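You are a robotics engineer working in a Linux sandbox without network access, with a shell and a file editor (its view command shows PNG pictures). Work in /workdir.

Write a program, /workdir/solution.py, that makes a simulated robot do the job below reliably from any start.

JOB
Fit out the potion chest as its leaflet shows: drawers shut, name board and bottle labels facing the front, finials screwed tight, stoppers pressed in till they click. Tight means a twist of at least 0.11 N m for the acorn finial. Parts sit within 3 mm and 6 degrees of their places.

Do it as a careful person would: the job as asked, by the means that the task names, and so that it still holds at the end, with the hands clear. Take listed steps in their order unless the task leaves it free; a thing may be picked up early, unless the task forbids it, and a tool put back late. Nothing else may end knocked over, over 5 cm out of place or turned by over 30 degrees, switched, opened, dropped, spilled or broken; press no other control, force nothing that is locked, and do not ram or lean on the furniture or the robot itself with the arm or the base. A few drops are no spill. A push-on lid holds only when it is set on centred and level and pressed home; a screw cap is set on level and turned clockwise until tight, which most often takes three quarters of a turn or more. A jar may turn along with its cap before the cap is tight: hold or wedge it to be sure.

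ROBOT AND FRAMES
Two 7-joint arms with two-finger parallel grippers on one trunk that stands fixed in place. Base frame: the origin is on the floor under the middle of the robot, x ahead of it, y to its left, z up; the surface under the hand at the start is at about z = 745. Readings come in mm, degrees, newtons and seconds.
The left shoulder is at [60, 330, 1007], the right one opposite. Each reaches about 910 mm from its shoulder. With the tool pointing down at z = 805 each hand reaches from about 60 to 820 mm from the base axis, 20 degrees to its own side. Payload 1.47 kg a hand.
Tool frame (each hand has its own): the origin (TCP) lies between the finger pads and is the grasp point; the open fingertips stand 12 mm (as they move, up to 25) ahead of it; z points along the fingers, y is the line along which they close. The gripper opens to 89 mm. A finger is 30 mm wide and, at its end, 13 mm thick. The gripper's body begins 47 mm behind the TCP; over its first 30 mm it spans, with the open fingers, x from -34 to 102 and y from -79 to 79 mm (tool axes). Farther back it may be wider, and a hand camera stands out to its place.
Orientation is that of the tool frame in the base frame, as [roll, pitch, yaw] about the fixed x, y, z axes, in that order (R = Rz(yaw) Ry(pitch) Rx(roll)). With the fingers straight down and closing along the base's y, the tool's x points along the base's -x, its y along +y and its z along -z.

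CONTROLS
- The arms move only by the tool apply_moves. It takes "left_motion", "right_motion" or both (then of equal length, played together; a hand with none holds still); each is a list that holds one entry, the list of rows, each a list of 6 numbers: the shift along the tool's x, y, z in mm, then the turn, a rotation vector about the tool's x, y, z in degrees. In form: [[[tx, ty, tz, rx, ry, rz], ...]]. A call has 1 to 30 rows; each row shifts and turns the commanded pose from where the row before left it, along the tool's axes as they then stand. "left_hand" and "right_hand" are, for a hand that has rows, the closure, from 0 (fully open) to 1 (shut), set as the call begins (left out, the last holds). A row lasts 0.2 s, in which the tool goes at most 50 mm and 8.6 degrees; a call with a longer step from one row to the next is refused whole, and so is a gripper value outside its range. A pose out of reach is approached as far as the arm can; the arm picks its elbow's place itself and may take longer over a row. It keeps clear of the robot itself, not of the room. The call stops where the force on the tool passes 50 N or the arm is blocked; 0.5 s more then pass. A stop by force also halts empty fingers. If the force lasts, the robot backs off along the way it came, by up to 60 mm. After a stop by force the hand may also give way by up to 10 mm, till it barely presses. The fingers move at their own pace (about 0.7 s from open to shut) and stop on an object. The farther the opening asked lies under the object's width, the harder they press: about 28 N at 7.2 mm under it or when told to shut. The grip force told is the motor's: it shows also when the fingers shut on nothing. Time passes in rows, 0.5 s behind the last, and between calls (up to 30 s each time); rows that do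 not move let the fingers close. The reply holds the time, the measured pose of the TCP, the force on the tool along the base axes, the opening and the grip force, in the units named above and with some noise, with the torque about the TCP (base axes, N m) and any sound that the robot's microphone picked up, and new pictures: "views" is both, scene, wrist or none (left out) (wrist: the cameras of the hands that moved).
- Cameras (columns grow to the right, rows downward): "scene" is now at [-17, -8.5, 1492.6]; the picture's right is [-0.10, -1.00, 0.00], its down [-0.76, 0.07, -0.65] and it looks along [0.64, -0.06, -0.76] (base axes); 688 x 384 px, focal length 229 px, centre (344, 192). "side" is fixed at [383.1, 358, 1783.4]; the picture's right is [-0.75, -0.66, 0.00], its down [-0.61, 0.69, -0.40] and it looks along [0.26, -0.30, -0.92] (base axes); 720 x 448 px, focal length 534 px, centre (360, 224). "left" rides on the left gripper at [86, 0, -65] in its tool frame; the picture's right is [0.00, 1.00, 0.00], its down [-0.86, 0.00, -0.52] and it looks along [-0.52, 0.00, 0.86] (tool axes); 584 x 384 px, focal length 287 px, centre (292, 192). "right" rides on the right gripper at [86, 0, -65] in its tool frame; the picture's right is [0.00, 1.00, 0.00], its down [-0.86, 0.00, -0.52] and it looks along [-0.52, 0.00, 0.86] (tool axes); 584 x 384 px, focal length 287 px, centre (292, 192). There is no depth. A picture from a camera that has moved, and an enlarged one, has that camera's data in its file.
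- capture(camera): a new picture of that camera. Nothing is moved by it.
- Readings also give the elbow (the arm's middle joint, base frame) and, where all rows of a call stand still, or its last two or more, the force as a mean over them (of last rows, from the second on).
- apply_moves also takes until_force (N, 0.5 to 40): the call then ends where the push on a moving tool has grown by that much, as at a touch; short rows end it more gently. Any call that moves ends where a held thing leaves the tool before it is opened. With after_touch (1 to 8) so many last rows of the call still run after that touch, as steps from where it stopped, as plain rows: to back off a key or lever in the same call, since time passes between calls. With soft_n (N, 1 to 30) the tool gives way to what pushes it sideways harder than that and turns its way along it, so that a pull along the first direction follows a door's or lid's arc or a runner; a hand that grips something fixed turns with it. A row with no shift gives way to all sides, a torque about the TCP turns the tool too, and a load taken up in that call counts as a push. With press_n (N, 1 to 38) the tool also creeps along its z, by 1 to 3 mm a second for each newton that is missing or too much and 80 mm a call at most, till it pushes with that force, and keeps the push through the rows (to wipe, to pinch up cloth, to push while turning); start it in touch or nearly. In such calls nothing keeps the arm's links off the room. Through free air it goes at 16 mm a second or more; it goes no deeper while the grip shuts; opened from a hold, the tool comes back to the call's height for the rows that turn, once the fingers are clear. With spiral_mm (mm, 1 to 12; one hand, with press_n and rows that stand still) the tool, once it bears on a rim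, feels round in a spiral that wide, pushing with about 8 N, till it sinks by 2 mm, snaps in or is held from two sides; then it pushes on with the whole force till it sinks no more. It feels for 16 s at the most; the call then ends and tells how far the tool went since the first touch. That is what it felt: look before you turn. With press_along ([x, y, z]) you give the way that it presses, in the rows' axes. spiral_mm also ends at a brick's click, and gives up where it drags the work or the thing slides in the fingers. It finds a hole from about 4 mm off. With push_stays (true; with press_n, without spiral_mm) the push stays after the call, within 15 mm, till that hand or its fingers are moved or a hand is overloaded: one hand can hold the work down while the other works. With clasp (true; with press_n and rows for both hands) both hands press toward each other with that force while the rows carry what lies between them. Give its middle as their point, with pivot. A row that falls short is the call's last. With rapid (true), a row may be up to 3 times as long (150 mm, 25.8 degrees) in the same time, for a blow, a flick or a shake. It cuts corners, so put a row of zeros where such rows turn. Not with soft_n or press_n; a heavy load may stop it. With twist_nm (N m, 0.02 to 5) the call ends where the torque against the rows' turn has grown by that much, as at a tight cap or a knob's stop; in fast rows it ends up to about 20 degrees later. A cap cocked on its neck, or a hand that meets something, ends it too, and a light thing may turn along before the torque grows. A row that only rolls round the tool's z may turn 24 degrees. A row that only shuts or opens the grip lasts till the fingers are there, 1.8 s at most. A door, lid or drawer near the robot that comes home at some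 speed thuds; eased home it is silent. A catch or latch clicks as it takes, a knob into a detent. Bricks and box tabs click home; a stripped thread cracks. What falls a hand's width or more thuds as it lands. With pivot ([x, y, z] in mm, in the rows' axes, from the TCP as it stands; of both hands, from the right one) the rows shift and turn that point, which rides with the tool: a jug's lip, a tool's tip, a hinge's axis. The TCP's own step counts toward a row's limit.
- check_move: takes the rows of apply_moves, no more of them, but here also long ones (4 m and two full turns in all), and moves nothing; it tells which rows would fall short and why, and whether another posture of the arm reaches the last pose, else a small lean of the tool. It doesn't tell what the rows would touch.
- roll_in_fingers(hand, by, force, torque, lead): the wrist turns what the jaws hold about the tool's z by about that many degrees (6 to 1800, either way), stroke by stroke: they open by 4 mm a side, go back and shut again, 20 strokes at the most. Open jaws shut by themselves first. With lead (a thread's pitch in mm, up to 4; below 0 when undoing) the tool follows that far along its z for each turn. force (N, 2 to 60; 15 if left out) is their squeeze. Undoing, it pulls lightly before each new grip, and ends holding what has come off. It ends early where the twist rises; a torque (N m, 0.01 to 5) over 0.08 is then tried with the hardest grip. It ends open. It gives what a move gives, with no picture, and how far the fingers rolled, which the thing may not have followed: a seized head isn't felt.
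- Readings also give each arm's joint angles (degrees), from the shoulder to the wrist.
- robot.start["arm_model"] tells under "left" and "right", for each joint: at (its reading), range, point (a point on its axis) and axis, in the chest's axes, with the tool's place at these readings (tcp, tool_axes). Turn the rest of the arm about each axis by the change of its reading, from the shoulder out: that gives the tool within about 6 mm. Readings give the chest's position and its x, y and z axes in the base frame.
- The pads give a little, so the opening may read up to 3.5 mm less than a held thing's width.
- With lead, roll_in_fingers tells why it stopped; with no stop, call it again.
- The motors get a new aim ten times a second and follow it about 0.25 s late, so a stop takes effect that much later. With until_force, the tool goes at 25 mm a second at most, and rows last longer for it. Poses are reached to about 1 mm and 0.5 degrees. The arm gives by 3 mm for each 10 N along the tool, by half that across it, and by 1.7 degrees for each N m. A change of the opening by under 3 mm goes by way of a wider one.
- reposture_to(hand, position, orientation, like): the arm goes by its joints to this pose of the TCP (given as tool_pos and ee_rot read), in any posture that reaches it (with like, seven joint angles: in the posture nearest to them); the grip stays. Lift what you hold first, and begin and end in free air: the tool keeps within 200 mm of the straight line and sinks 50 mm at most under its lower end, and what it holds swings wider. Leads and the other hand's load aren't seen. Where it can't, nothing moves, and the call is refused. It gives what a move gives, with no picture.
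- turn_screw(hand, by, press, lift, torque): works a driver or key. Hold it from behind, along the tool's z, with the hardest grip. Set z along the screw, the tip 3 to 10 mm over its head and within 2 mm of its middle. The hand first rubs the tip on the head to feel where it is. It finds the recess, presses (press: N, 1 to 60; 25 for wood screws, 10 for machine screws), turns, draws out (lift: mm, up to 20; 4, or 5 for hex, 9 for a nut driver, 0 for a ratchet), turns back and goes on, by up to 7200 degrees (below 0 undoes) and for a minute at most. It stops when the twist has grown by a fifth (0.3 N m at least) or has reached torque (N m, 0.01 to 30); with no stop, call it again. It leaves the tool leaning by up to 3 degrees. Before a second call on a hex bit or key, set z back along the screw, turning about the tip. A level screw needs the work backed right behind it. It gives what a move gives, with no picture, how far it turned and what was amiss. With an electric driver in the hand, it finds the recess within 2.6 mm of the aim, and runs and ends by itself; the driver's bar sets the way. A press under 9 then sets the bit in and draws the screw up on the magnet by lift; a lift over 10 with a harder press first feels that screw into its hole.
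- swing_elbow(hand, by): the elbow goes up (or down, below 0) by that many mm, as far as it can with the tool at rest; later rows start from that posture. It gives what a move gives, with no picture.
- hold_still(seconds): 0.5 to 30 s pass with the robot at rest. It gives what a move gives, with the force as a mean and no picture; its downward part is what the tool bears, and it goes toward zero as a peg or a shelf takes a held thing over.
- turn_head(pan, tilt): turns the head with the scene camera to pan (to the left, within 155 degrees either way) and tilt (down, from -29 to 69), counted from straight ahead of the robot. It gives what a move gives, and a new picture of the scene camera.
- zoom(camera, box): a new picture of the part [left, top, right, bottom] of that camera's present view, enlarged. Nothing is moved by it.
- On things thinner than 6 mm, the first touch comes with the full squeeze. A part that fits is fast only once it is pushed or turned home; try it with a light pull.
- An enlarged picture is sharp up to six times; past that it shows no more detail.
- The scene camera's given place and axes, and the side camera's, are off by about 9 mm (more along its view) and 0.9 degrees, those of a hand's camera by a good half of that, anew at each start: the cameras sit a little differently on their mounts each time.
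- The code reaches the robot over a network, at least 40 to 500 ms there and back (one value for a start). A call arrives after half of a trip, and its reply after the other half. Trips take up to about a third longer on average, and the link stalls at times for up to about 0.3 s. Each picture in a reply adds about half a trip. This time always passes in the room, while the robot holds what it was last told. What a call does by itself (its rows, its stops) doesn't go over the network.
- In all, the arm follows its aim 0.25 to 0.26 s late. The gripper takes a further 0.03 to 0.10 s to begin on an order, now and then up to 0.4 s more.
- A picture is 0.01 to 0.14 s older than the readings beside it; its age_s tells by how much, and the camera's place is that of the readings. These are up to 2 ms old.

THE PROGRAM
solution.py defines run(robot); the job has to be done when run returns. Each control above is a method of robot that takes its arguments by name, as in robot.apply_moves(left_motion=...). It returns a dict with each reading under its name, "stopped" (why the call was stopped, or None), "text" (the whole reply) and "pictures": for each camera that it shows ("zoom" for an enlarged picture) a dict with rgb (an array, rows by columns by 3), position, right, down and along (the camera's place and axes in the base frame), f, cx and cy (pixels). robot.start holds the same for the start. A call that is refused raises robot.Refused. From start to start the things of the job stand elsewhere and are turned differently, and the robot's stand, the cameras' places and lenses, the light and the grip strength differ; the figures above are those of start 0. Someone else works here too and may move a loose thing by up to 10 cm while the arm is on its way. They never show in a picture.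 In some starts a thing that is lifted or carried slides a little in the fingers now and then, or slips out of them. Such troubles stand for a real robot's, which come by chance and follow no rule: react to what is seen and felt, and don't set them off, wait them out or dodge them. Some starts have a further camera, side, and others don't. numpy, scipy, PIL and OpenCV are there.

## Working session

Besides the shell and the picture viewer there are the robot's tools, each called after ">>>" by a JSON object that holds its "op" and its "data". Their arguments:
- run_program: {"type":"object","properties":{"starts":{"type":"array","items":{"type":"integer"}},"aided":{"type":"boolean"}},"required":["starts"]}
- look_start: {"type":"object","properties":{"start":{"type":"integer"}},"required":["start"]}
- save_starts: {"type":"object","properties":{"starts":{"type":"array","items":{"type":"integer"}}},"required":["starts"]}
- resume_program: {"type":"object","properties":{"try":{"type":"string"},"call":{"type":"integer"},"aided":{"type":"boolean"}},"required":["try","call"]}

Start 0 reads:
time: 0.0
left_tool_pos: [349.5, 176.6, 1109.8]
left_ee_rot: [-180.0, 0.0, -180.0]
left_wrist_force: [-0.4, 0.3, -0.4]
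left_wrist_torque: [-0.01, 0.04, 0.0]
left_grip_width: 88.8
left_finger_force: 0.1
left_joint angles: [62.4, -32.1, -24.1, 119.8, -12.5, 90.0, -138.3]
left_elbow: [23.7, 442.0, 1284.2]
right_tool_pos: [371.6, -123.4, 1108.1]
right_ee_rot: [180.0, 0.0, 180.0]
right_wrist_force: [0.0, 0.0, -0.6]
right_wrist_torque: [0.01, -0.01, -0.03]
right_grip_width: 88.9
right_finger_force: 0.1
right_joint angles: [58.6, -21.2, -19.8, 113.4, -7.1, 86.7, -139.6]
right_elbow: [44.4, -390.8, 1299.6]
chest position: [-0.1, -0.0, 1007.1]
chest axes: [[1.0, 0.0004, 0.0], [-0.0004, 1.0, 0.0], [0.0, 0.0, 1.0]]
head pan, tilt: [-5.6, 49.8]
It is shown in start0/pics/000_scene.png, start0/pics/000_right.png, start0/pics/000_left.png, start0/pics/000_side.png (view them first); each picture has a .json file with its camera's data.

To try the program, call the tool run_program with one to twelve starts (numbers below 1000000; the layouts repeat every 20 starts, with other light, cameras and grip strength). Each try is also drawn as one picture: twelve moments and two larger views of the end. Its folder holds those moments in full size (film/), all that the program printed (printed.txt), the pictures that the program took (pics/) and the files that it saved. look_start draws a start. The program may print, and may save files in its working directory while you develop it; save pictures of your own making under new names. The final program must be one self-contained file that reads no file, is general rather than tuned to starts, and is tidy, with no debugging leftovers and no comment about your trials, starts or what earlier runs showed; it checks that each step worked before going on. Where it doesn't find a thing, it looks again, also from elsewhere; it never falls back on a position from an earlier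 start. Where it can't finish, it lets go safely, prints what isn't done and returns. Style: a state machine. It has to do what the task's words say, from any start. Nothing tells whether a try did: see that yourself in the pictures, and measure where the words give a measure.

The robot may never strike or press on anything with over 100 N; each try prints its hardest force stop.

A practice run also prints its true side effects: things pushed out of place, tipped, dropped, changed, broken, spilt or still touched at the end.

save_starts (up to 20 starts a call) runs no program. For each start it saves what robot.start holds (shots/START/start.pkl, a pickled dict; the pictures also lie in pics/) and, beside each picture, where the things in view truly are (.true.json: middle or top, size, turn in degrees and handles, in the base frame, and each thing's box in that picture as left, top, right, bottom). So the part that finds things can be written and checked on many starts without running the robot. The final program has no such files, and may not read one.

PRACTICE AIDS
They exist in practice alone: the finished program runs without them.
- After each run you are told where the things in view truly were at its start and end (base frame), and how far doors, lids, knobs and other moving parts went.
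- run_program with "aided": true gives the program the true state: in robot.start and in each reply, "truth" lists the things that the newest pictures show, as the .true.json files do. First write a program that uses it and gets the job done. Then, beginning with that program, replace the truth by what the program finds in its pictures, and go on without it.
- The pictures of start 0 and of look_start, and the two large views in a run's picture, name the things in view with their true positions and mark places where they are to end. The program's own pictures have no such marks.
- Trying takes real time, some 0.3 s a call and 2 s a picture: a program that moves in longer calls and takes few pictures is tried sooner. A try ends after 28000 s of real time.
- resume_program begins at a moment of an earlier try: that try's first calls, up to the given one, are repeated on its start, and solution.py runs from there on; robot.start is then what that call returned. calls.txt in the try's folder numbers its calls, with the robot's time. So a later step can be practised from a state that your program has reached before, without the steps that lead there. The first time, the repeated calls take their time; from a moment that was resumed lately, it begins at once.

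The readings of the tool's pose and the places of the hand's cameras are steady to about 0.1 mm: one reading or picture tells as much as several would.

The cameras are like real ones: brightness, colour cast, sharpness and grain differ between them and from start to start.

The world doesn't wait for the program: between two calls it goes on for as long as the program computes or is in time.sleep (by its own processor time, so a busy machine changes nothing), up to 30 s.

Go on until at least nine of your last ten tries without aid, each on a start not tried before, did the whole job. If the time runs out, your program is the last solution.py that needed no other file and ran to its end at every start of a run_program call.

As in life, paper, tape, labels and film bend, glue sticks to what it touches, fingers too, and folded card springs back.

```bash
cd /workdir; ls -laR . | head -60; cat start0/pics/*.json; nproc; free -g; python3 -V; pip list 2>/dev/null
```

```text
.:
total 16
drwxr-xr-x  4 agent agent 4096 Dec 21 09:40 .
drwxr-xr-x 22 root  root  4096 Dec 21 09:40 ..
drwxr-xr-x  2 agent agent 4096 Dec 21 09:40 pics
drwxr-xr-x  3 agent agent 4096 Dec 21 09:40 start0

./pics:
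total 8
drwxr-xr-x 2 agent agent 4096 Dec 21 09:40 .
drwxr-xr-x 4 agent agent 4096 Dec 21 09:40 ..

./start0:
total 12
drwxr-xr-x 3 agent agent 4096 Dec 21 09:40 .
drwxr-xr-x 4 agent agent 4096 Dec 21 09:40 ..
drwxr-xr-x 2 agent agent 4096 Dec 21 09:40 pics

./start0/pics:
total 1452
drwxr-xr-x 2 agent agent   4096 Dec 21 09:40 .
drwxr-xr-x 3 agent agent   4096 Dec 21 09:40 ..
-rw-r--r-- 1 agent agent    195 Jan  1  1970 000_left.json
-rw-r--r-- 1 agent agent 302186 Jan  1  1970 000_left.png
-rw-r--r-- 1 agent agent    196 Jan  1  1970 000_right.json
-rw-r--r-- 1 agent agent 322358 Jan  1  1970 000_right.png
-rw-r--r-- 1 agent agent    193 Jan  1  1970 000_scene.json
-rw-r--r-- 1 agent agent 365755 Jan  1  1970 000_scene.png
-rw-r--r-- 1 agent agent    196 Jan  1  1970 000_side.json
-rw-r--r-- 1 agent agent 463039 Jan  1  1970 000_side.png
{"position": [262.5, 177.6, 1174.4], "right": [-0.0001, 1.0, -0.0009], "down": [0.8555, 0.0005, 0.5177], "along": [0.5177, -0.0008, -0.8555], "f": 287.1, "cx": 292.0, "cy": 192.0, "age_s": 0.081}{"position": [285.1, -123.5, 1173.5], "right": [-0.0004, 1.0, -0.0005], "down": [0.8556, 0.0006, 0.5176], "along": [0.5176, -0.0002, -0.8556], "f": 287.1, "cx": 292.0, "cy": 192.0, "age_s": 0.075}{"position": [-17.0, -8.5, 1492.6], "right": [-0.098, -0.9952, 0.0], "down": [-0.76, 0.0749, -0.6456], "along": [0.6425, -0.0633, -0.7637], "f": 229.0, "cx": 344.0, "cy": 192.0, "age_s": 0.084}{"position": [383.1, 358.0, 1783.4], "right": [-0.7516, -0.6597, 0.0], "down": [-0.6054, 0.6898, -0.397], "along": [0.2619, -0.2984, -0.9178], "f": 534.0, "cx": 360.0, "cy": 224.0, "age_s": 0.094}2
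               total        used        free      shared  buff/cache   available
Mem:               3           0           3           0           0           3
Swap:              0           0           0
Python 3.13.15
```

View /workdir/start0/pics/000_scene.png

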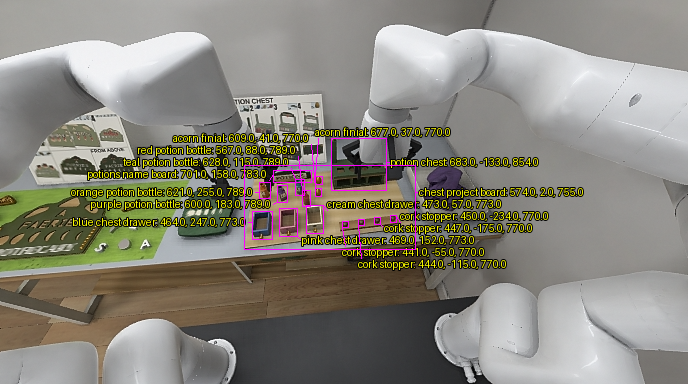

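View /workdir/start0/pics/000_right.png

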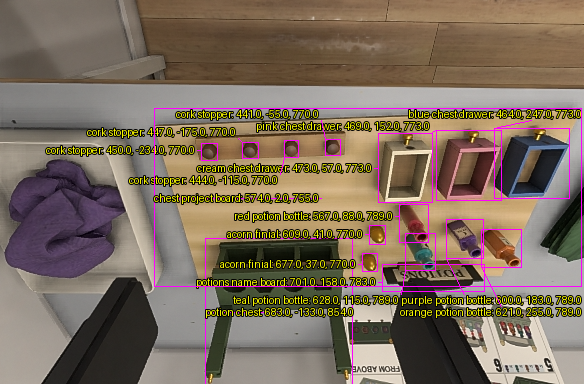

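View /workdir/start0/pics/000_left.png

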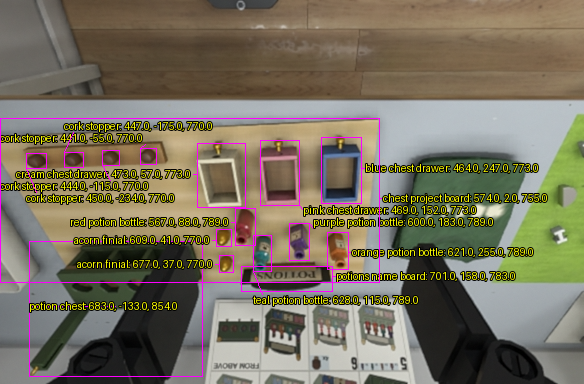

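View /workdir/start0/pics/000_side.png

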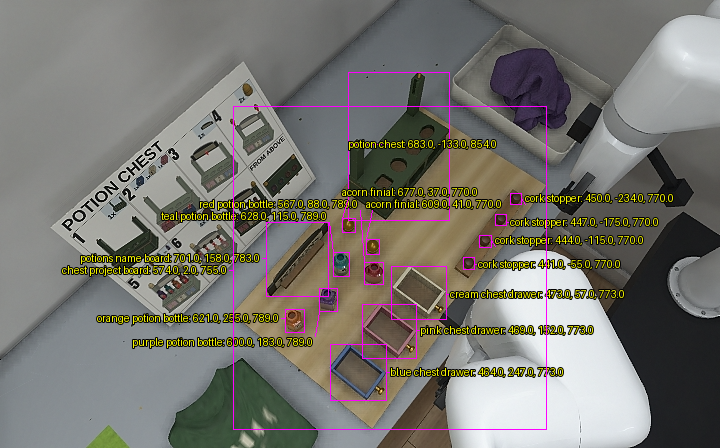

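>>> {"op": "save_starts", "data": {"starts": [0,1,2,3,4,5,6,7,8,9,10,11,12,13,14,15,16,17,18,19]}}

```text
shots/0: start.pkl, pics/000_scene.true.json, pics/000_right.true.json, pics/000_left.true.json, pics/000_side.true.json
shots/1: start.pkl, pics/000_scene.true.json, pics/000_right.true.json, pics/000_left.true.json, pics/000_side.true.json
shots/2: start.pkl, pics/000_scene.true.json, pics/000_right.true.json, pics/000_left.true.json, pics/000_side.true.json
shots/3: start.pkl, pics/000_scene.true.json, pics/000_right.true.json, pics/000_left.true.json, pics/000_side.true.json
shots/4: start.pkl, pics/000_scene.true.json, pics/000_right.true.json, pics/000_left.true.json, pics/000_side.true.json
shots/5: start.pkl, pics/000_scene.true.json, pics/000_right.true.json, pics/000_left.true.json, pics/000_side.true.json
shots/6: start.pkl, pics/000_scene.true.json, pics/000_right.true.json, pics/000_left.true.json, pics/000_side.true.json
shots/7: start.pkl, pics/000_scene.true.json, pics/000_right.true.json, pics/000_left.true.json, pics/000_side.true.json
shots/8: start.pkl, pics/000_scene.true.json, pics/000_right.true.json, pics/000_left.true.json, pics/000_side.true.json
shots/9: start.pkl, pics/000_scene.true.json, pics/000_right.true.json, pics/000_left.true.json, pics/000_side.true.json
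shots/10: start.pkl, pics/000_scene.true.json, pics/000_right.true.json, pics/000_left.true.json, pics/000_side.true.json
shots/11: start.pkl, pics/000_scene.true.json, pics/000_right.true.json, pics/000_left.true.json, pics/000_side.true.json
shots/12: start.pkl, pics/000_scene.true.json, pics/000_right.true.json, pics/000_left.true.json, pics/000_side.true.json
shots/13: start.pkl, pics/000_scene.true.json, pics/000_right.true.json, pics/000_left.true.json, pics/000_side.true.json
shots/14: start.pkl, pics/000_scene.true.json, pics/000_right.true.json, pics/000_left.true.json, pics/000_side.true.json
shots/15: start.pkl, pics/000_scene.true.json, pics/000_right.true.json, pics/000_left.true.json, pics/000_side.true.json
shots/16: start.pkl, pics/000_scene.true.json, pics/000_right.true.json, pics/000_left.true.json, pics/000_side.true.json
shots/17: start.pkl, pics/000_scene.true.json, pics/000_right.true.json, pics/000_left.true.json, pics/000_side.true.json
shots/18: start.pkl, pics/000_scene.true.json, pics/000_right.true.json, pics/000_left.true.json, pics/000_side.true.json
shots/19: start.pkl, pics/000_scene.true.json, pics/000_right.true.json, pics/000_left.true.json, pics/000_side.true.json
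```

```bash
cd /workdir; ls -R shots/0; cat shots/0/pics/000_side.true.json; python3 -c "
import pickle
s=pickle.load(open('shots/0/start.pkl','rb'))
for k,v in s.items():
    if k=='pictures':
        for c,p in v.items(): print(c,{a:(b if a!='rgb' else b.shape) for a,b in p.items()})
    else: print(k,':',v)
"; python3 -c "
import numpy,scipy,cv2,PIL
print(numpy.__version__,scipy.__version__,cv2.__version__,PIL.__version__)
import pkgutil
print([m.name for m in pkgutil.iter_modules() if 'site-packages' in str(m.module_finder)])"
```

```text
shots/0:
pics
start.pkl

shots/0/pics:
000_left.json
000_left.png
000_left.true.json
000_right.json
000_right.png
000_right.true.json
000_scene.json
000_scene.png
000_scene.true.json
000_side.json
000_side.png
000_side.true.json
{"time_s": 0.0, "things": [{"name": "potion chest", "centre": [683.0, -133.0, 854.0], "size": [220.0, 100.0, 201.0], "yaw": -87.0, "tilt": 0, "foot_top_z": [754.0, 955.0], "box": [348, 72, 449, 220]}, {"name": "pink chest drawer", "centre": [469.0, 152.0, 773.0], "size": [56.0, 101.0, 38.0], "yaw": -87.0, "tilt": 0, "foot_top_z": [754.0, 792.0], "box": [362, 304, 416, 358]}, {"name": "cream chest drawer", "centre": [473.0, 57.0, 773.0], "size": [56.0, 101.0, 38.0], "yaw": -87.0, "tilt": 0, "foot_top_z": [754.0, 792.0], "box": [391, 266, 446, 319]}, {"name": "blue chest drawer", "centre": [464.0, 247.0, 773.0], "size": [56.0, 101.0, 38.0], "yaw": -87.0, "tilt": 0, "foot_top_z": [754.0, 792.0], "box": [330, 344, 386, 400]}, {"name": "potions name board", "centre": [701.0, 158.0, 783.0], "size": [179.0, 5.0, 58.0], "yaw": -87.0, "tilt": 0, "foot_top_z": [754.0, 812.0], "box": [266, 222, 328, 296]}, {"name": "purple potion bottle", "centre": [600.0, 183.0, 789.0], "size": [27.0, 27.0, 70.0], "yaw": -62.0, "tilt":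 0, "foot_top_z": [754.0, 824.0], "box": [319, 288, 337, 311]}, {"name": "teal potion bottle", "centre": [628.0, 115.0, 789.0], "size": [31.0, 31.0, 70.0], "yaw": -117.0, "tilt": 0, "foot_top_z": [754.0, 824.0], "box": [333, 252, 349, 276]}, {"name": "orange potion bottle", "centre": [621.0, 255.0, 789.0], "size": [34.0, 30.0, 70.0], "yaw": -102.0, "tilt": 0, "foot_top_z": [754.0, 824.0], "box": [285, 309, 304, 332]}, {"name": "red potion bottle", "centre": [567.0, 88.0, 789.0], "size": [36.0, 24.0, 70.0], "yaw": 34.0, "tilt": 0, "foot_top_z": [754.0, 824.0], "box": [364, 262, 383, 284]}, {"name": "acorn finial", "centre": [609.0, 41.0, 770.0], "size": [26.0, 26.0, 33.0], "yaw": 110.0, "tilt": 0, "foot_top_z": [754.0, 787.0], "box": [366, 239, 379, 254]}, {"name": "acorn finial", "centre": [677.0, 37.0, 770.0], "size": [26.0, 26.0, 33.0], "yaw": 93.0, "tilt": 0, "foot_top_z": [754.0, 787.0], "box": [342, 218, 355, 232]}, {"name": "cork stopper", "centre": [441.0, -55.0, 770.0], "size": [21.0, 21.0, 27.0], "yaw": 93.0, "tilt": 0, "foot_top_z": [757.0, 783.0], "box": [463, 257, 474, 269]}, {"name": "cork stopper", "centre": [444.0, -115.0, 770.0], "size": [21.0, 21.0, 27.0], "yaw": 93.0, "tilt": 0, "foot_top_z": [757.0, 783.0], "box": [479, 235, 491, 247]}, {"name": "cork stopper", "centre": [447.0, -175.0, 770.0], "size": [21.0, 21.0, 27.0], "yaw": 93.0, "tilt": 0, "foot_top_z": [757.0, 783.0], "box": [495, 214, 506, 225]}, {"name": "cork stopper", "centre": [450.0, -234.0, 770.0], "size": [21.0, 21.0, 27.0], "yaw": 93.0, "tilt": 0, "foot_top_z": [757.0, 783.0], "box": [510, 193, 521, 204]}, {"name": "chest project board", "centre": [574.0, 2.0, 755.0], "size": [620.0, 340.0, 21.0], "yaw": -87.0, "tilt": 0, "foot_top_z": [745.0, 766.0], "box": [233, 106, 546, 429]}]}stopped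 : None
text : time: 0.0
left_tool_pos: [349.5, 176.6, 1109.8]
left_ee_rot: [-180.0, 0.0, -180.0]
left_wrist_force: [-0.4, 0.3, -0.4]
left_wrist_torque: [-0.01, 0.04, 0.0]
left_grip_width: 88.8
left_finger_force: 0.1
left_joint angles: [62.4, -32.1, -24.1, 119.8, -12.5, 90.0, -138.3]
left_elbow: [23.7, 442.0, 1284.2]
right_tool_pos: [371.6, -123.4, 1108.1]
right_ee_rot: [180.0, 0.0, 180.0]
right_wrist_force: [0.0, 0.0, -0.6]
right_wrist_torque: [0.01, -0.01, -0.03]
right_grip_width: 88.9
right_finger_force: 0.1
right_joint angles: [58.6, -21.2, -19.8, 113.4, -7.1, 86.7, -139.6]
right_elbow: [44.4, -390.8, 1299.6]
chest position: [-0.1, -0.0, 1007.1]
chest axes: [[1.0, 0.0004, 0.0], [-0.0004, 1.0, 0.0], [0.0, 0.0, 1.0]]
head pan, tilt: [-5.6, 49.8]
time : 0.0
left_tool_pos : [349.5, 176.6, 1109.8]
left_ee_rot : [-180.0, 0.0, -180.0]
left_wrist_force : [-0.4, 0.3, -0.4]
left_wrist_torque : [-0.01, 0.04, 0.0]
left_grip_width : 88.8
left_finger_force : 0.1
left_joint angles : [62.4, -32.1, -24.1, 119.8, -12.5, 90.0, -138.3]
left_elbow : [23.7, 442.0, 1284.2]
right_tool_pos : [371.6, -123.4, 1108.1]
right_ee_rot : [180.0, 0.0, 180.0]
right_wrist_force : [0.0, 0.0, -0.6]
right_wrist_torque : [0.01, -0.01, -0.03]
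right_grip_width : 88.9
right_finger_force : 0.1
right_joint angles : [58.6, -21.2, -19.8, 113.4, -7.1, 86.7, -139.6]
right_elbow : [44.4, -390.8, 1299.6]
chest position : [-0.1, -0.0, 1007.1]
chest axes : [[1.0, 0.0004, 0.0], [-0.0004, 1.0, 0.0], [0.0, 0.0, 1.0]]
head pan, tilt : [-5.6, 49.8]
scene {'position': array([ -17. ,   -8.5, 1492.6]), 'right': array([-0.098 , -0.9952,  0.    ]), 'down': array([-0.76  ,  0.0749, -0.6456]), 'along': array([ 0.6425, -0.0633, -0.7637]), 'f': 229.0, 'cx': 344.0, 'cy': 192.0, 'age_s': 0.084, 'rgb': (384, 688, 3)}
right {'position': array([ 285.1, -123.5, 1173.5]), 'right': array([-4.e-04,  1.e+00, -5.e-04]), 'down': array([8.556e-01, 6.000e-04, 5.176e-01]), 'along': array([ 5.176e-01, -2.000e-04, -8.556e-01]), 'f': 287.1, 'cx': 292.0, 'cy': 192.0, 'age_s': 0.075, 'rgb': (384, 584, 3)}
left {'position': array([ 262.5,  177.6, 1174.4]), 'right': array([-1.e-04,  1.e+00, -9.e-04]), 'down': array([8.555e-01, 5.000e-04, 5.177e-01]), 'along': array([ 5.177e-01, -8.000e-04, -8.555e-01]), 'f': 287.1, 'cx': 292.0, 'cy': 192.0, 'age_s': 0.081, 'rgb': (384, 584, 3)}
side {'position': array([ 383.1,  358. , 1783.4]), 'right': array([-0.7516, -0.6597,  0.    ]), 'down': array([-0.6054,  0.6898, -0.397 ]), 'along': array([ 0.2619, -0.2984, -0.9178]), 'f': 534.0, 'cx': 360.0, 'cy': 224.0, 'age_s': 0.094, 'rgb': (448, 720, 3)}
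arm_model : {'left': {'at': [62.42, -32.15, -24.11, 119.78, -12.54, 90.05, -138.33], 'range': [[-175.0, 175.0], [-116.0, 118.0], [-175.0, 175.0], [-3.0, 181.0], [-175.0, 175.0], [-95.0, 178.0], [-175.0, 175.0]], 'point': [[60.0, 330.0, 0.0], [60.0, 330.0, 0.0], [-12.2, 468.2, 248.1], [25.6, 442.2, 273.6], [292.7, 227.2, 349.6], [292.7, 227.2, 349.6], [349.5, 176.6, 252.6]], 'axis': [[0.0, 0.0, -1.0], [0.8864, 0.463, 0.0], [0.2464, -0.4717, -0.8467], [0.6489, 0.7292, -0.2174], [-0.7472, 0.6646, -0.001], [0.6646, 0.7472, -0.0003], [0.0, 0.0004, 1.0]], 'slides': [False, False, False, False, False, False, False], 'tcp': [349.5, 176.6, 102.8], 'tool_axes': [[-1.0, -0.0003, 0.0], [-0.0003, 1.0, -0.0004], [0.0, -0.0004, -1.0]]}, 'right': {'at': [58.59, -21.21, -19.81, 113.42, -7.06, 86.66, -139.57], 'range': [[-175.0, 175.0], [-116.0, 118.0], [-175.0, 175.0], [-3.0, 181.0], [-175.0, 175.0], [-95.0, 178.0], [-175.0, 175.0]], 'point': [[60.0, -330.0, 0.0], [60.0, -330.0, 0.0], [4.8, -420.5, 273.1], [43.9, -390.5, 291.0], [313.7, -173.0, 347.9], [313.7, -173.0, 347.9], [371.6, -123.7, 250.9]], 'axis': [[0.0, 0.0, 1.0], [-0.8535, 0.5211, 0.0], [-0.1886, -0.3088, 0.9322], [-0.6384, 0.7599, 0.1226], [0.7597, 0.6476, -0.0582], [-0.6487, 0.761, -0.0001], [0.0001, -0.0001, -1.0]], 'slides': [False, False, False, False, False, False, False], 'tcp': [371.6, -123.7, 101.1], 'tool_axes': [[-1.0, -0.0004, -0.0001], [-0.0004, 1.0, -0.0001], [0.0001, -0.0001, -1.0]]}}
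2.3.5 1.16.1 4.12.0 12.3.0
['OpenGL', 'PIL', 'absl', 'etils', 'fsspec', 'glfw', 'importlib_resources', 'mujoco', 'numpy', 'scipy', 'typing_extensions', 'zipp']
```

```bash
cd /workdir; mkdir -p tmp; python3 -c "
import json,glob
for s in range(20):
    things={}
    cams=[]
    for c in ['side','scene','left','right']:
        try: t=json.load(open(f'shots/{s}/pics/000_{c}.true.json'))
        except: continue
        cams.append(c)
        for th in t['things']: things[(th['name'],tuple(th['centre']))]=th
    print('== start',s,cams)
    for k,th in sorted(things.items()): print('   ',th['name'],th['centre'],th['size'],th['yaw'],th['foot_top_z'], {a:b for a,b in th.items() if a not in('name','centre','size','yaw','foot_top_z','box','tilt')} or '')
" | head -150
python3 -c "
from PIL import Image
for cam in ['side','scene']:
  for k in range(2):
    ims=[Image.open(f'/workdir/shots/{s}/pics/000_{cam}.png') for s in range(k*10,k*10+10)]
    w,h=ims[0].size
    M=Image.new('RGB',(w*3,h*4))
    for i,im in enumerate(ims): M.paste(im,((i%3)*w,(i//3)*h))
    M.save(f'/workdir/tmp/{cam}{k}.png')
"
```

```text
== start 0 ['side', 'scene', 'left', 'right']
    acorn finial [609.0, 41.0, 770.0] [26.0, 26.0, 33.0] 110.0 [754.0, 787.0] 
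    acorn finial [677.0, 37.0, 770.0] [26.0, 26.0, 33.0] 93.0 [754.0, 787.0] 
    blue chest drawer [464.0, 247.0, 773.0] [56.0, 101.0, 38.0] -87.0 [754.0, 792.0] 
    chest project board [574.0, 2.0, 755.0] [620.0, 340.0, 21.0] -87.0 [745.0, 766.0] 
    cork stopper [441.0, -55.0, 770.0] [21.0, 21.0, 27.0] 93.0 [757.0, 783.0] 
    cork stopper [444.0, -115.0, 770.0] [21.0, 21.0, 27.0] 93.0 [757.0, 783.0] 
    cork stopper [447.0, -175.0, 770.0] [21.0, 21.0, 27.0] 93.0 [757.0, 783.0] 
    cork stopper [450.0, -234.0, 770.0] [21.0, 21.0, 27.0] 93.0 [757.0, 783.0] 
    cream chest drawer [473.0, 57.0, 773.0] [56.0, 101.0, 38.0] -87.0 [754.0, 792.0] 
    orange potion bottle [621.0, 255.0, 789.0] [34.0, 30.0, 70.0] -102.0 [754.0, 824.0] 
    pink chest drawer [469.0, 152.0, 773.0] [56.0, 101.0, 38.0] -87.0 [754.0, 792.0] 
    potion chest [683.0, -133.0, 854.0] [220.0, 100.0, 201.0] -87.0 [754.0, 955.0] 
    potions name board [701.0, 158.0, 783.0] [179.0, 5.0, 58.0] -87.0 [754.0, 812.0] 
    purple potion bottle [600.0, 183.0, 789.0] [27.0, 27.0, 70.0] -62.0 [754.0, 824.0] 
    red potion bottle [567.0, 88.0, 789.0] [36.0, 24.0, 70.0] 34.0 [754.0, 824.0] 
    teal potion bottle [628.0, 115.0, 789.0] [31.0, 31.0, 70.0] -117.0 [754.0, 824.0] 
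== start 1 ['side', 'scene', 'left', 'right']
    acorn finial [462.0, -111.0, 770.0] [26.0, 26.0, 33.0] 153.0 [754.0, 787.0] 
    acorn finial [517.0, -108.0, 770.0] [26.0, 26.0, 33.0] 90.0 [754.0, 787.0] 
    blue chest drawer [316.0, 113.0, 773.0] [56.0, 101.0, 38.0] -90.0 [754.0, 792.0] 
    cork stopper [275.0, -366.0, 770.0] [21.0, 21.0, 27.0] 90.0 [757.0, 783.0] 
    cork stopper [276.0, -306.0, 770.0] [21.0, 21.0, 27.0] 90.0 [757.0, 783.0] 
    cork stopper [276.0, -246.0, 770.0] [21.0, 21.0, 27.0] 90.0 [757.0, 783.0] 
    cork stopper [276.0, -186.0, 770.0] [21.0, 21.0, 27.0] 90.0 [757.0, 783.0] 
    cream chest drawer [315.0, -77.0, 773.0] [56.0, 101.0, 38.0] -90.0 [754.0, 792.0] 
    orange potion bottle [489.0, 104.0, 789.0] [34.0, 30.0, 70.0] -65.0 [754.0, 824.0] 
    pink chest drawer [315.0, 18.0, 773.0] [56.0, 101.0, 38.0] -90.0 [754.0, 792.0] 
    potion chest [514.0, -278.0, 854.0] [220.0, 100.0, 201.0] -90.0 [754.0, 955.0] 
    potions name board [548.0, 12.0, 783.0] [179.0, 5.0, 58.0] -90.0 [754.0, 812.0] 
    purple potion bottle [448.0, 42.0, 789.0] [27.0, 27.0, 70.0] -65.0 [754.0, 824.0] Traceback (most recent call last):
  File "<string>", line 12, in <module>
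    for k,th in sorted(things.items()): print('   ',th['name'],th['centre'],th['size'],th['yaw'],th['foot_top_z'], {a:b for a,b in th.items() if a not in('name','centre','size','yaw','foot_top_z','box','tilt')} or '')
                                                                            ~~^^^^^^^^
KeyError: 'size'
```

View /workdir/tmp/side0.png

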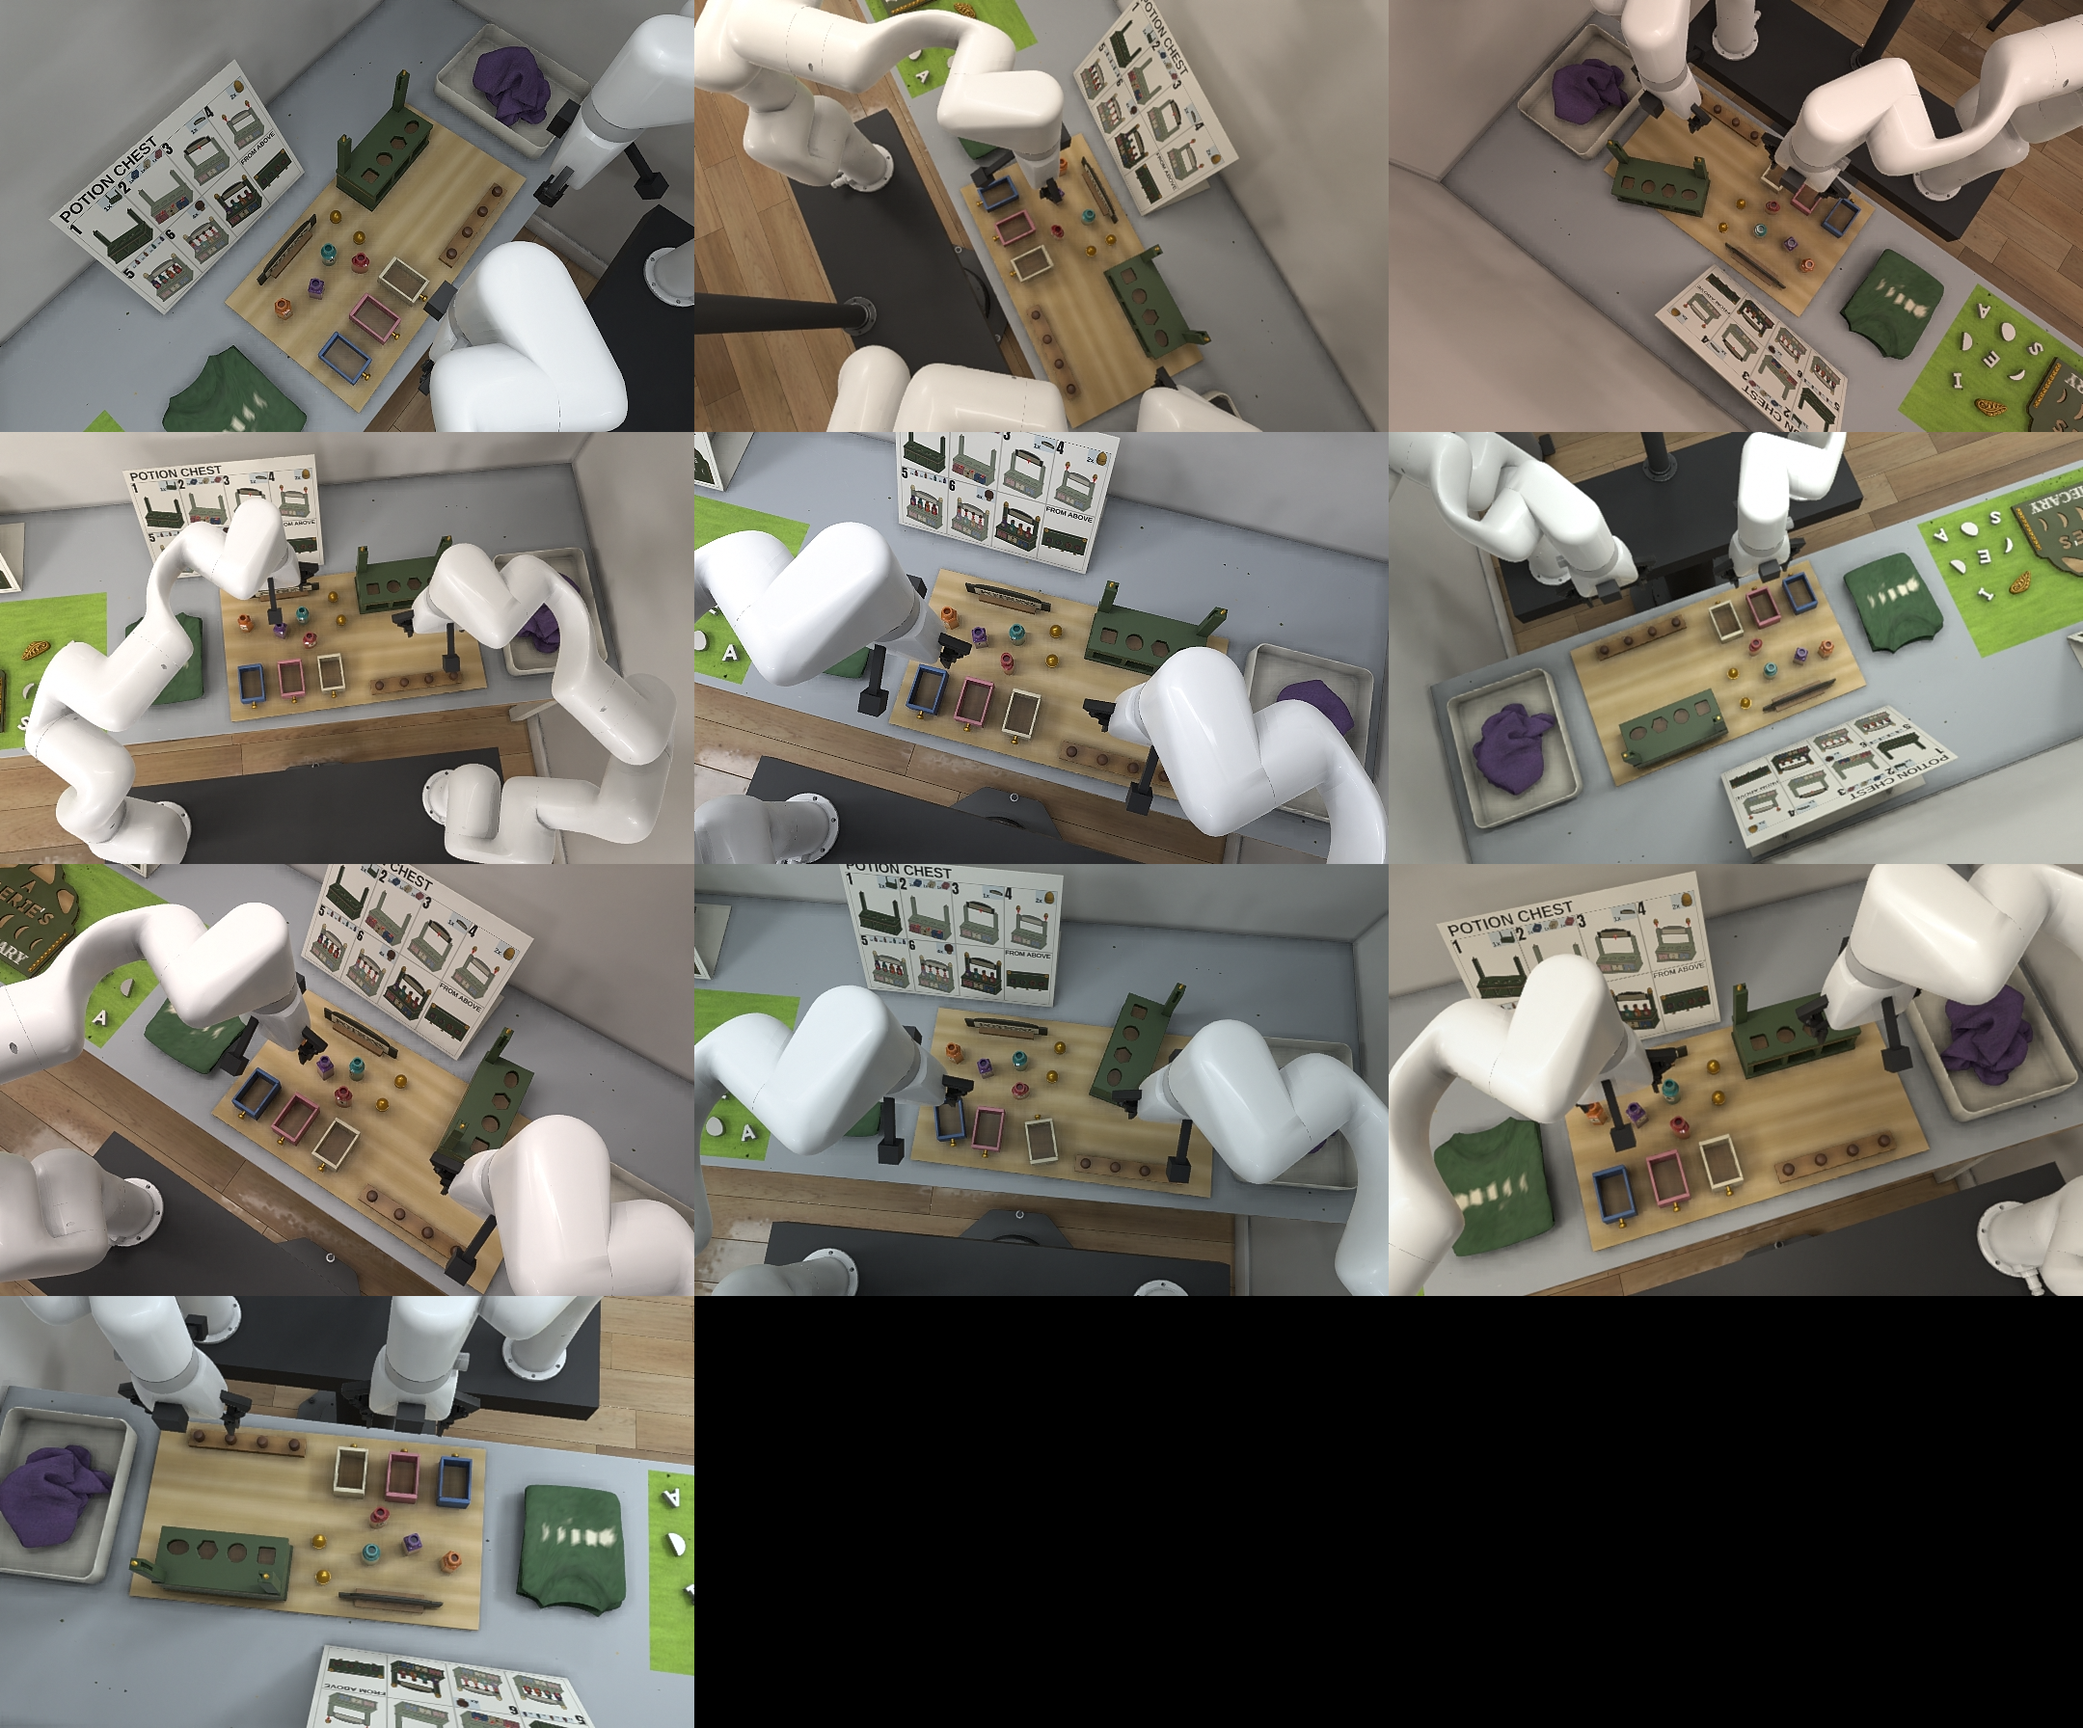

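```bash
cd /workdir; cat > tmp/lay.py <<'E'
import json,glob,numpy as np,pickle
def things(s):
    T={}
    for c in ['scene','left','right','side']:
        try: t=json.load(open(f'/workdir/shots/{s}/pics/000_{c}.true.json'))
        except: continue
        for th in t['things']:
            if 'size' in th: T[(th['name'],tuple(th['centre']))]=th
    return list(T.values())
if __name__=='__main__':
  for s in range(20):
    T=things(s)
    b=[t for t in T if t['name']=='chest project board']
    st=pickle.load(open(f'/workdir/shots/{s}/start.pkl','rb'))
    if not b: print(s,'noboard',[t['name'] for t in T]); continue
    b=b[0]; a=np.radians(b['yaw']); R=np.array([[np.cos(a),np.sin(a)],[-np.sin(a),np.cos(a)]])
    out=f"{s:2d} board {b['centre']} yaw {b['yaw']} {'side' in st['pictures']} sh {st['chest position']} f {st['pictures']['left']['f']}\n    "
    for t in sorted(T,key=lambda t:t['name']):
        if t is b or t['name']=='cork stopper': continue
        p=R@(np.array(t['centre'][:2])-b['centre'][:2])
        nm=t['name'].split()[0][:4] if t['name']!='potion chest' else 'CHEST'
        out+=f"{nm}({p[0]:.0f},{p[1]:.0f},{(t['yaw']-b['yaw']+180)%360-180:.0f}{',T' if t['tilt'] else ''}) "
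    print(out)
E
python3 tmp/lay.py; cat shots/1/pics/000_side.true.json | python3 -c "
import json,sys
for t in json.load(sys.stdin)['things']:
    if 'size' not in t: print(t)"
```

```text
 0 board [574.0, 2.0, 755.0] yaw -87.0 True sh [-0.1, -0.0, 1007.1] f 287.1
    acor(-37,37,-163) acor(-30,105,-180) blue(-250,-97,0) crea(-60,-98,0) oran(-250,60,-15) pink(-155,-97,0) CHEST(141,102,0) poti(-149,135,0) purp(-179,35,25) red(-86,-2,121) teal(-110,60,-30) 
1 noboard ['potion chest', 'pink chest drawer', 'cream chest drawer', 'blue chest drawer', 'potions name board', 'purple potion bottle', 'teal potion bottle', 'orange potion bottle', 'red potion bottle', 'acorn finial', 'acorn finial', 'cork stopper', 'cork stopper', 'cork stopper', 'cork stopper']
 2 board [399.0, -65.0, 755.0] yaw -90.0 True sh [0.0, -0.1, 1007.1] f 287.1
    acor(-30,30,-180) acor(-31,105,-180) blue(-250,-97,0) crea(-60,-97,0) oran(-250,60,-15) pink(-155,-97,0) CHEST(148,118,-154) poti(-151,135,0) purp(-188,43,75) red(-100,-5,20) teal(-110,60,-30) 
 3 board [467.0, -144.0, 755.0] yaw -88.0 True sh [0.1, -0.2, 1007.2] f 287.1
    acor(-18,43,15) acor(-29,106,-180) blue(-250,-95,0) crea(-60,-97,0) oran(-250,62,-15) pink(-155,-96,0) CHEST(141,102,0) poti(-149,136,0) purp(-167,34,-118) red(-100,-4,20) teal(-110,61,-30) 
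 4 board [460.0, -65.0, 755.0] yaw -89.0 True sh [0.1, -0.0, 1006.9] f 287.1
    acor(-30,30,-180) acor(-37,92,10) blue(-251,-96,0) crea(-61,-97,0) oran(-250,61,-15) pink(-156,-96,0) CHEST(141,102,0) poti(-150,136,0) purp(-180,36,25) red(-113,-2,118) teal(-110,60,-30) 
 5 board [458.0, -42.0, 755.0] yaw -88.0 True sh [-0.0, 0.0, 1007.0] f 287.1
    acor(-30,30,-180) acor(-29,105,-180) blue(-250,-96,0) crea(-59,-97,0) oran(-249,61,-15) pink(-154,-97,0) CHEST(141,103,0) poti(-149,135,0) purp(-187,55,-42) red(-99,-5,20) teal(-110,61,-30) 
 6 board [467.0, 10.0, 755.0] yaw -90.0 True sh [-0.0, -0.1, 1007.1] f 287.1
    acor(-30,30,-180) acor(-25,93,85) blue(-250,-97,0) crea(-60,-97,0) oran(-250,60,-15) pink(-155,-97,0) CHEST(149,113,95) poti(-150,135,0) purp(-165,28,158) red(-100,-5,20) teal(-110,60,-30) 
 7 board [470.0, -116.0, 755.0] yaw -92.0 True sh [0.0, 0.0, 1006.9] f 287.1
    acor(-38,40,-142) acor(-30,105,-180) blue(-236,-84,16) crea(-46,-96,-164) oran(-250,60,-15) pink(-155,-97,0) CHEST(118,105,-105) poti(-150,136,0) purp(-180,36,25) red(-100,-4,20) teal(-110,60,-30) 
 8 board [417.0, 60.0, 755.0] yaw -90.0 True sh [-0.0, -0.1, 1006.9] f 287.1
    acor(-30,30,-180) acor(-22,92,-130) blue(-250,-98,0) crea(-60,-98,0) oran(-250,60,-15) pink(-155,-98,0) CHEST(140,103,0) poti(-150,135,0) purp(-180,35,25) red(-112,-11,140) teal(-110,60,-30) 
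 9 board [461.0, -59.0, 755.0] yaw -88.0 True sh [-0.0, -0.0, 1007.1] f 287.1
    acor(-16,43,-75) acor(-29,105,-180) blue(-250,-95,0) crea(-60,-97,0) oran(-250,62,-15) pink(-155,-97,0) CHEST(141,102,0) poti(-149,136,0) purp(-180,36,25) red(-119,-6,-153) teal(-110,61,-30) 
10 board [576.0, 51.0, 755.0] yaw -92.0 True sh [-0.2, 0.0, 1006.8] f 287.1
    acor(-30,29,-180) acor(-31,104,-180) blue(-249,-100,0) crea(-59,-98,0) oran(-264,71,35) pink(-154,-99,0) CHEST(139,104,0) poti(-151,134,0) purp(-180,33,25) red(-100,-6,20) teal(-110,59,-30) 
11 noboard ['potion chest', 'pink chest drawer', 'cream chest drawer', 'blue chest drawer', 'potions name board', 'purple potion bottle', 'teal potion bottle', 'orange potion bottle', 'red potion bottle', 'acorn finial', 'acorn finial', 'cork stopper', 'cork stopper', 'cork stopper', 'cork stopper']
12 board [510.0, -92.0, 755.0] yaw -90.0 True sh [-0.0, 0.1, 1007.1] f 287.1
    acor(-30,30,-180) acor(-14,114,137) blue(-249,-99,0) crea(-59,-98,0) oran(-250,59,-15) pink(-154,-99,0) CHEST(140,103,0) poti(-150,134,0) purp(-180,34,25) red(-100,-6,20) teal(-126,74,-165) 
13 board [467.0, -104.0, 755.0] yaw -88.0 True sh [0.1, -0.1, 1006.8] f 287.1
    acor(-15,26,63) acor(-29,105,-180) blue(-251,-96,0) crea(-60,-97,0) oran(-250,62,-15) pink(-155,-97,0) CHEST(141,102,0) poti(-149,136,0) purp(-195,45,68) red(-100,-5,20) teal(-110,61,-30) 
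14 noboard ['potion chest', 'pink chest drawer', 'cream chest drawer', 'blue chest drawer', 'potions name board', 'purple potion bottle', 'teal potion bottle', 'orange potion bottle', 'red potion bottle', 'acorn finial', 'acorn finial', 'cork stopper', 'cork stopper', 'cork stopper', 'cork stopper', 'chest leaflet']
15 board [520.0, -62.0, 755.0] yaw -91.0 True sh [-0.0, 0.1, 1006.9] f 287.1
    acor(-30,30,-180) acor(-30,105,-180) blue(-266,-71,-93) crea(-59,-97,0) oran(-250,60,-15) pink(-154,-98,0) CHEST(140,103,0) poti(-149,135,0) purp(-180,35,25) red(-100,-5,20) teal(-110,60,-30) 
16 board [422.0, -15.0, 755.0] yaw -90.0 True sh [0.1, 0.0, 1007.0] f 287.1
    acor(-13,32,-118) acor(-30,105,-180) blue(-249,-98,0) crea(-59,-97,0) oran(-250,60,-15) pink(-154,-98,0) CHEST(140,104,0) poti(-150,135,0) purp(-180,35,25) red(-100,-5,20) teal(-110,60,-30) 
17 board [413.0, 49.0, 755.0] yaw -89.0 True sh [-0.1, -0.1, 1007.1] f 287.1
    acor(-24,46,-120) acor(-29,106,-180) blue(-251,-95,0) crea(-61,-97,0) oran(-233,73,-147) pink(-156,-96,0) CHEST(141,103,0) poti(-149,137,0) purp(-179,37,25) red(-100,-4,20) teal(-129,67,68) 
18 board [525.0, 43.0, 755.0] yaw -91.0 True sh [-0.1, -0.0, 1006.9] f 287.1
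    acor(-15,50,-56) acor(-21,119,177) blue(-249,-100,0) crea(-59,-98,0) oran(-251,58,-15) pink(-154,-99,0) CHEST(120,99,-108) poti(-151,133,0) purp(-181,33,25) red(-100,-6,20) teal(-111,59,-30) 
19 noboard ['potion chest', 'pink chest drawer', 'cream chest drawer', 'blue chest drawer', 'potions name board', 'purple potion bottle', 'teal potion bottle', 'orange potion bottle', 'red potion bottle', 'acorn finial', 'acorn finial', 'cork stopper', 'cork stopper', 'cork stopper', 'cork stopper', 'chest leaflet']
{'name': 'purple t-shirt', 'centre': [431.0, -638.0, 783.0], 'corners': [[324.0, -619.0, 753.0], [393.0, -727.0, 752.0], [533.0, -641.0, 789.0], [393.0, -533.0, 753.0]], 'top_z': 855.0}
```

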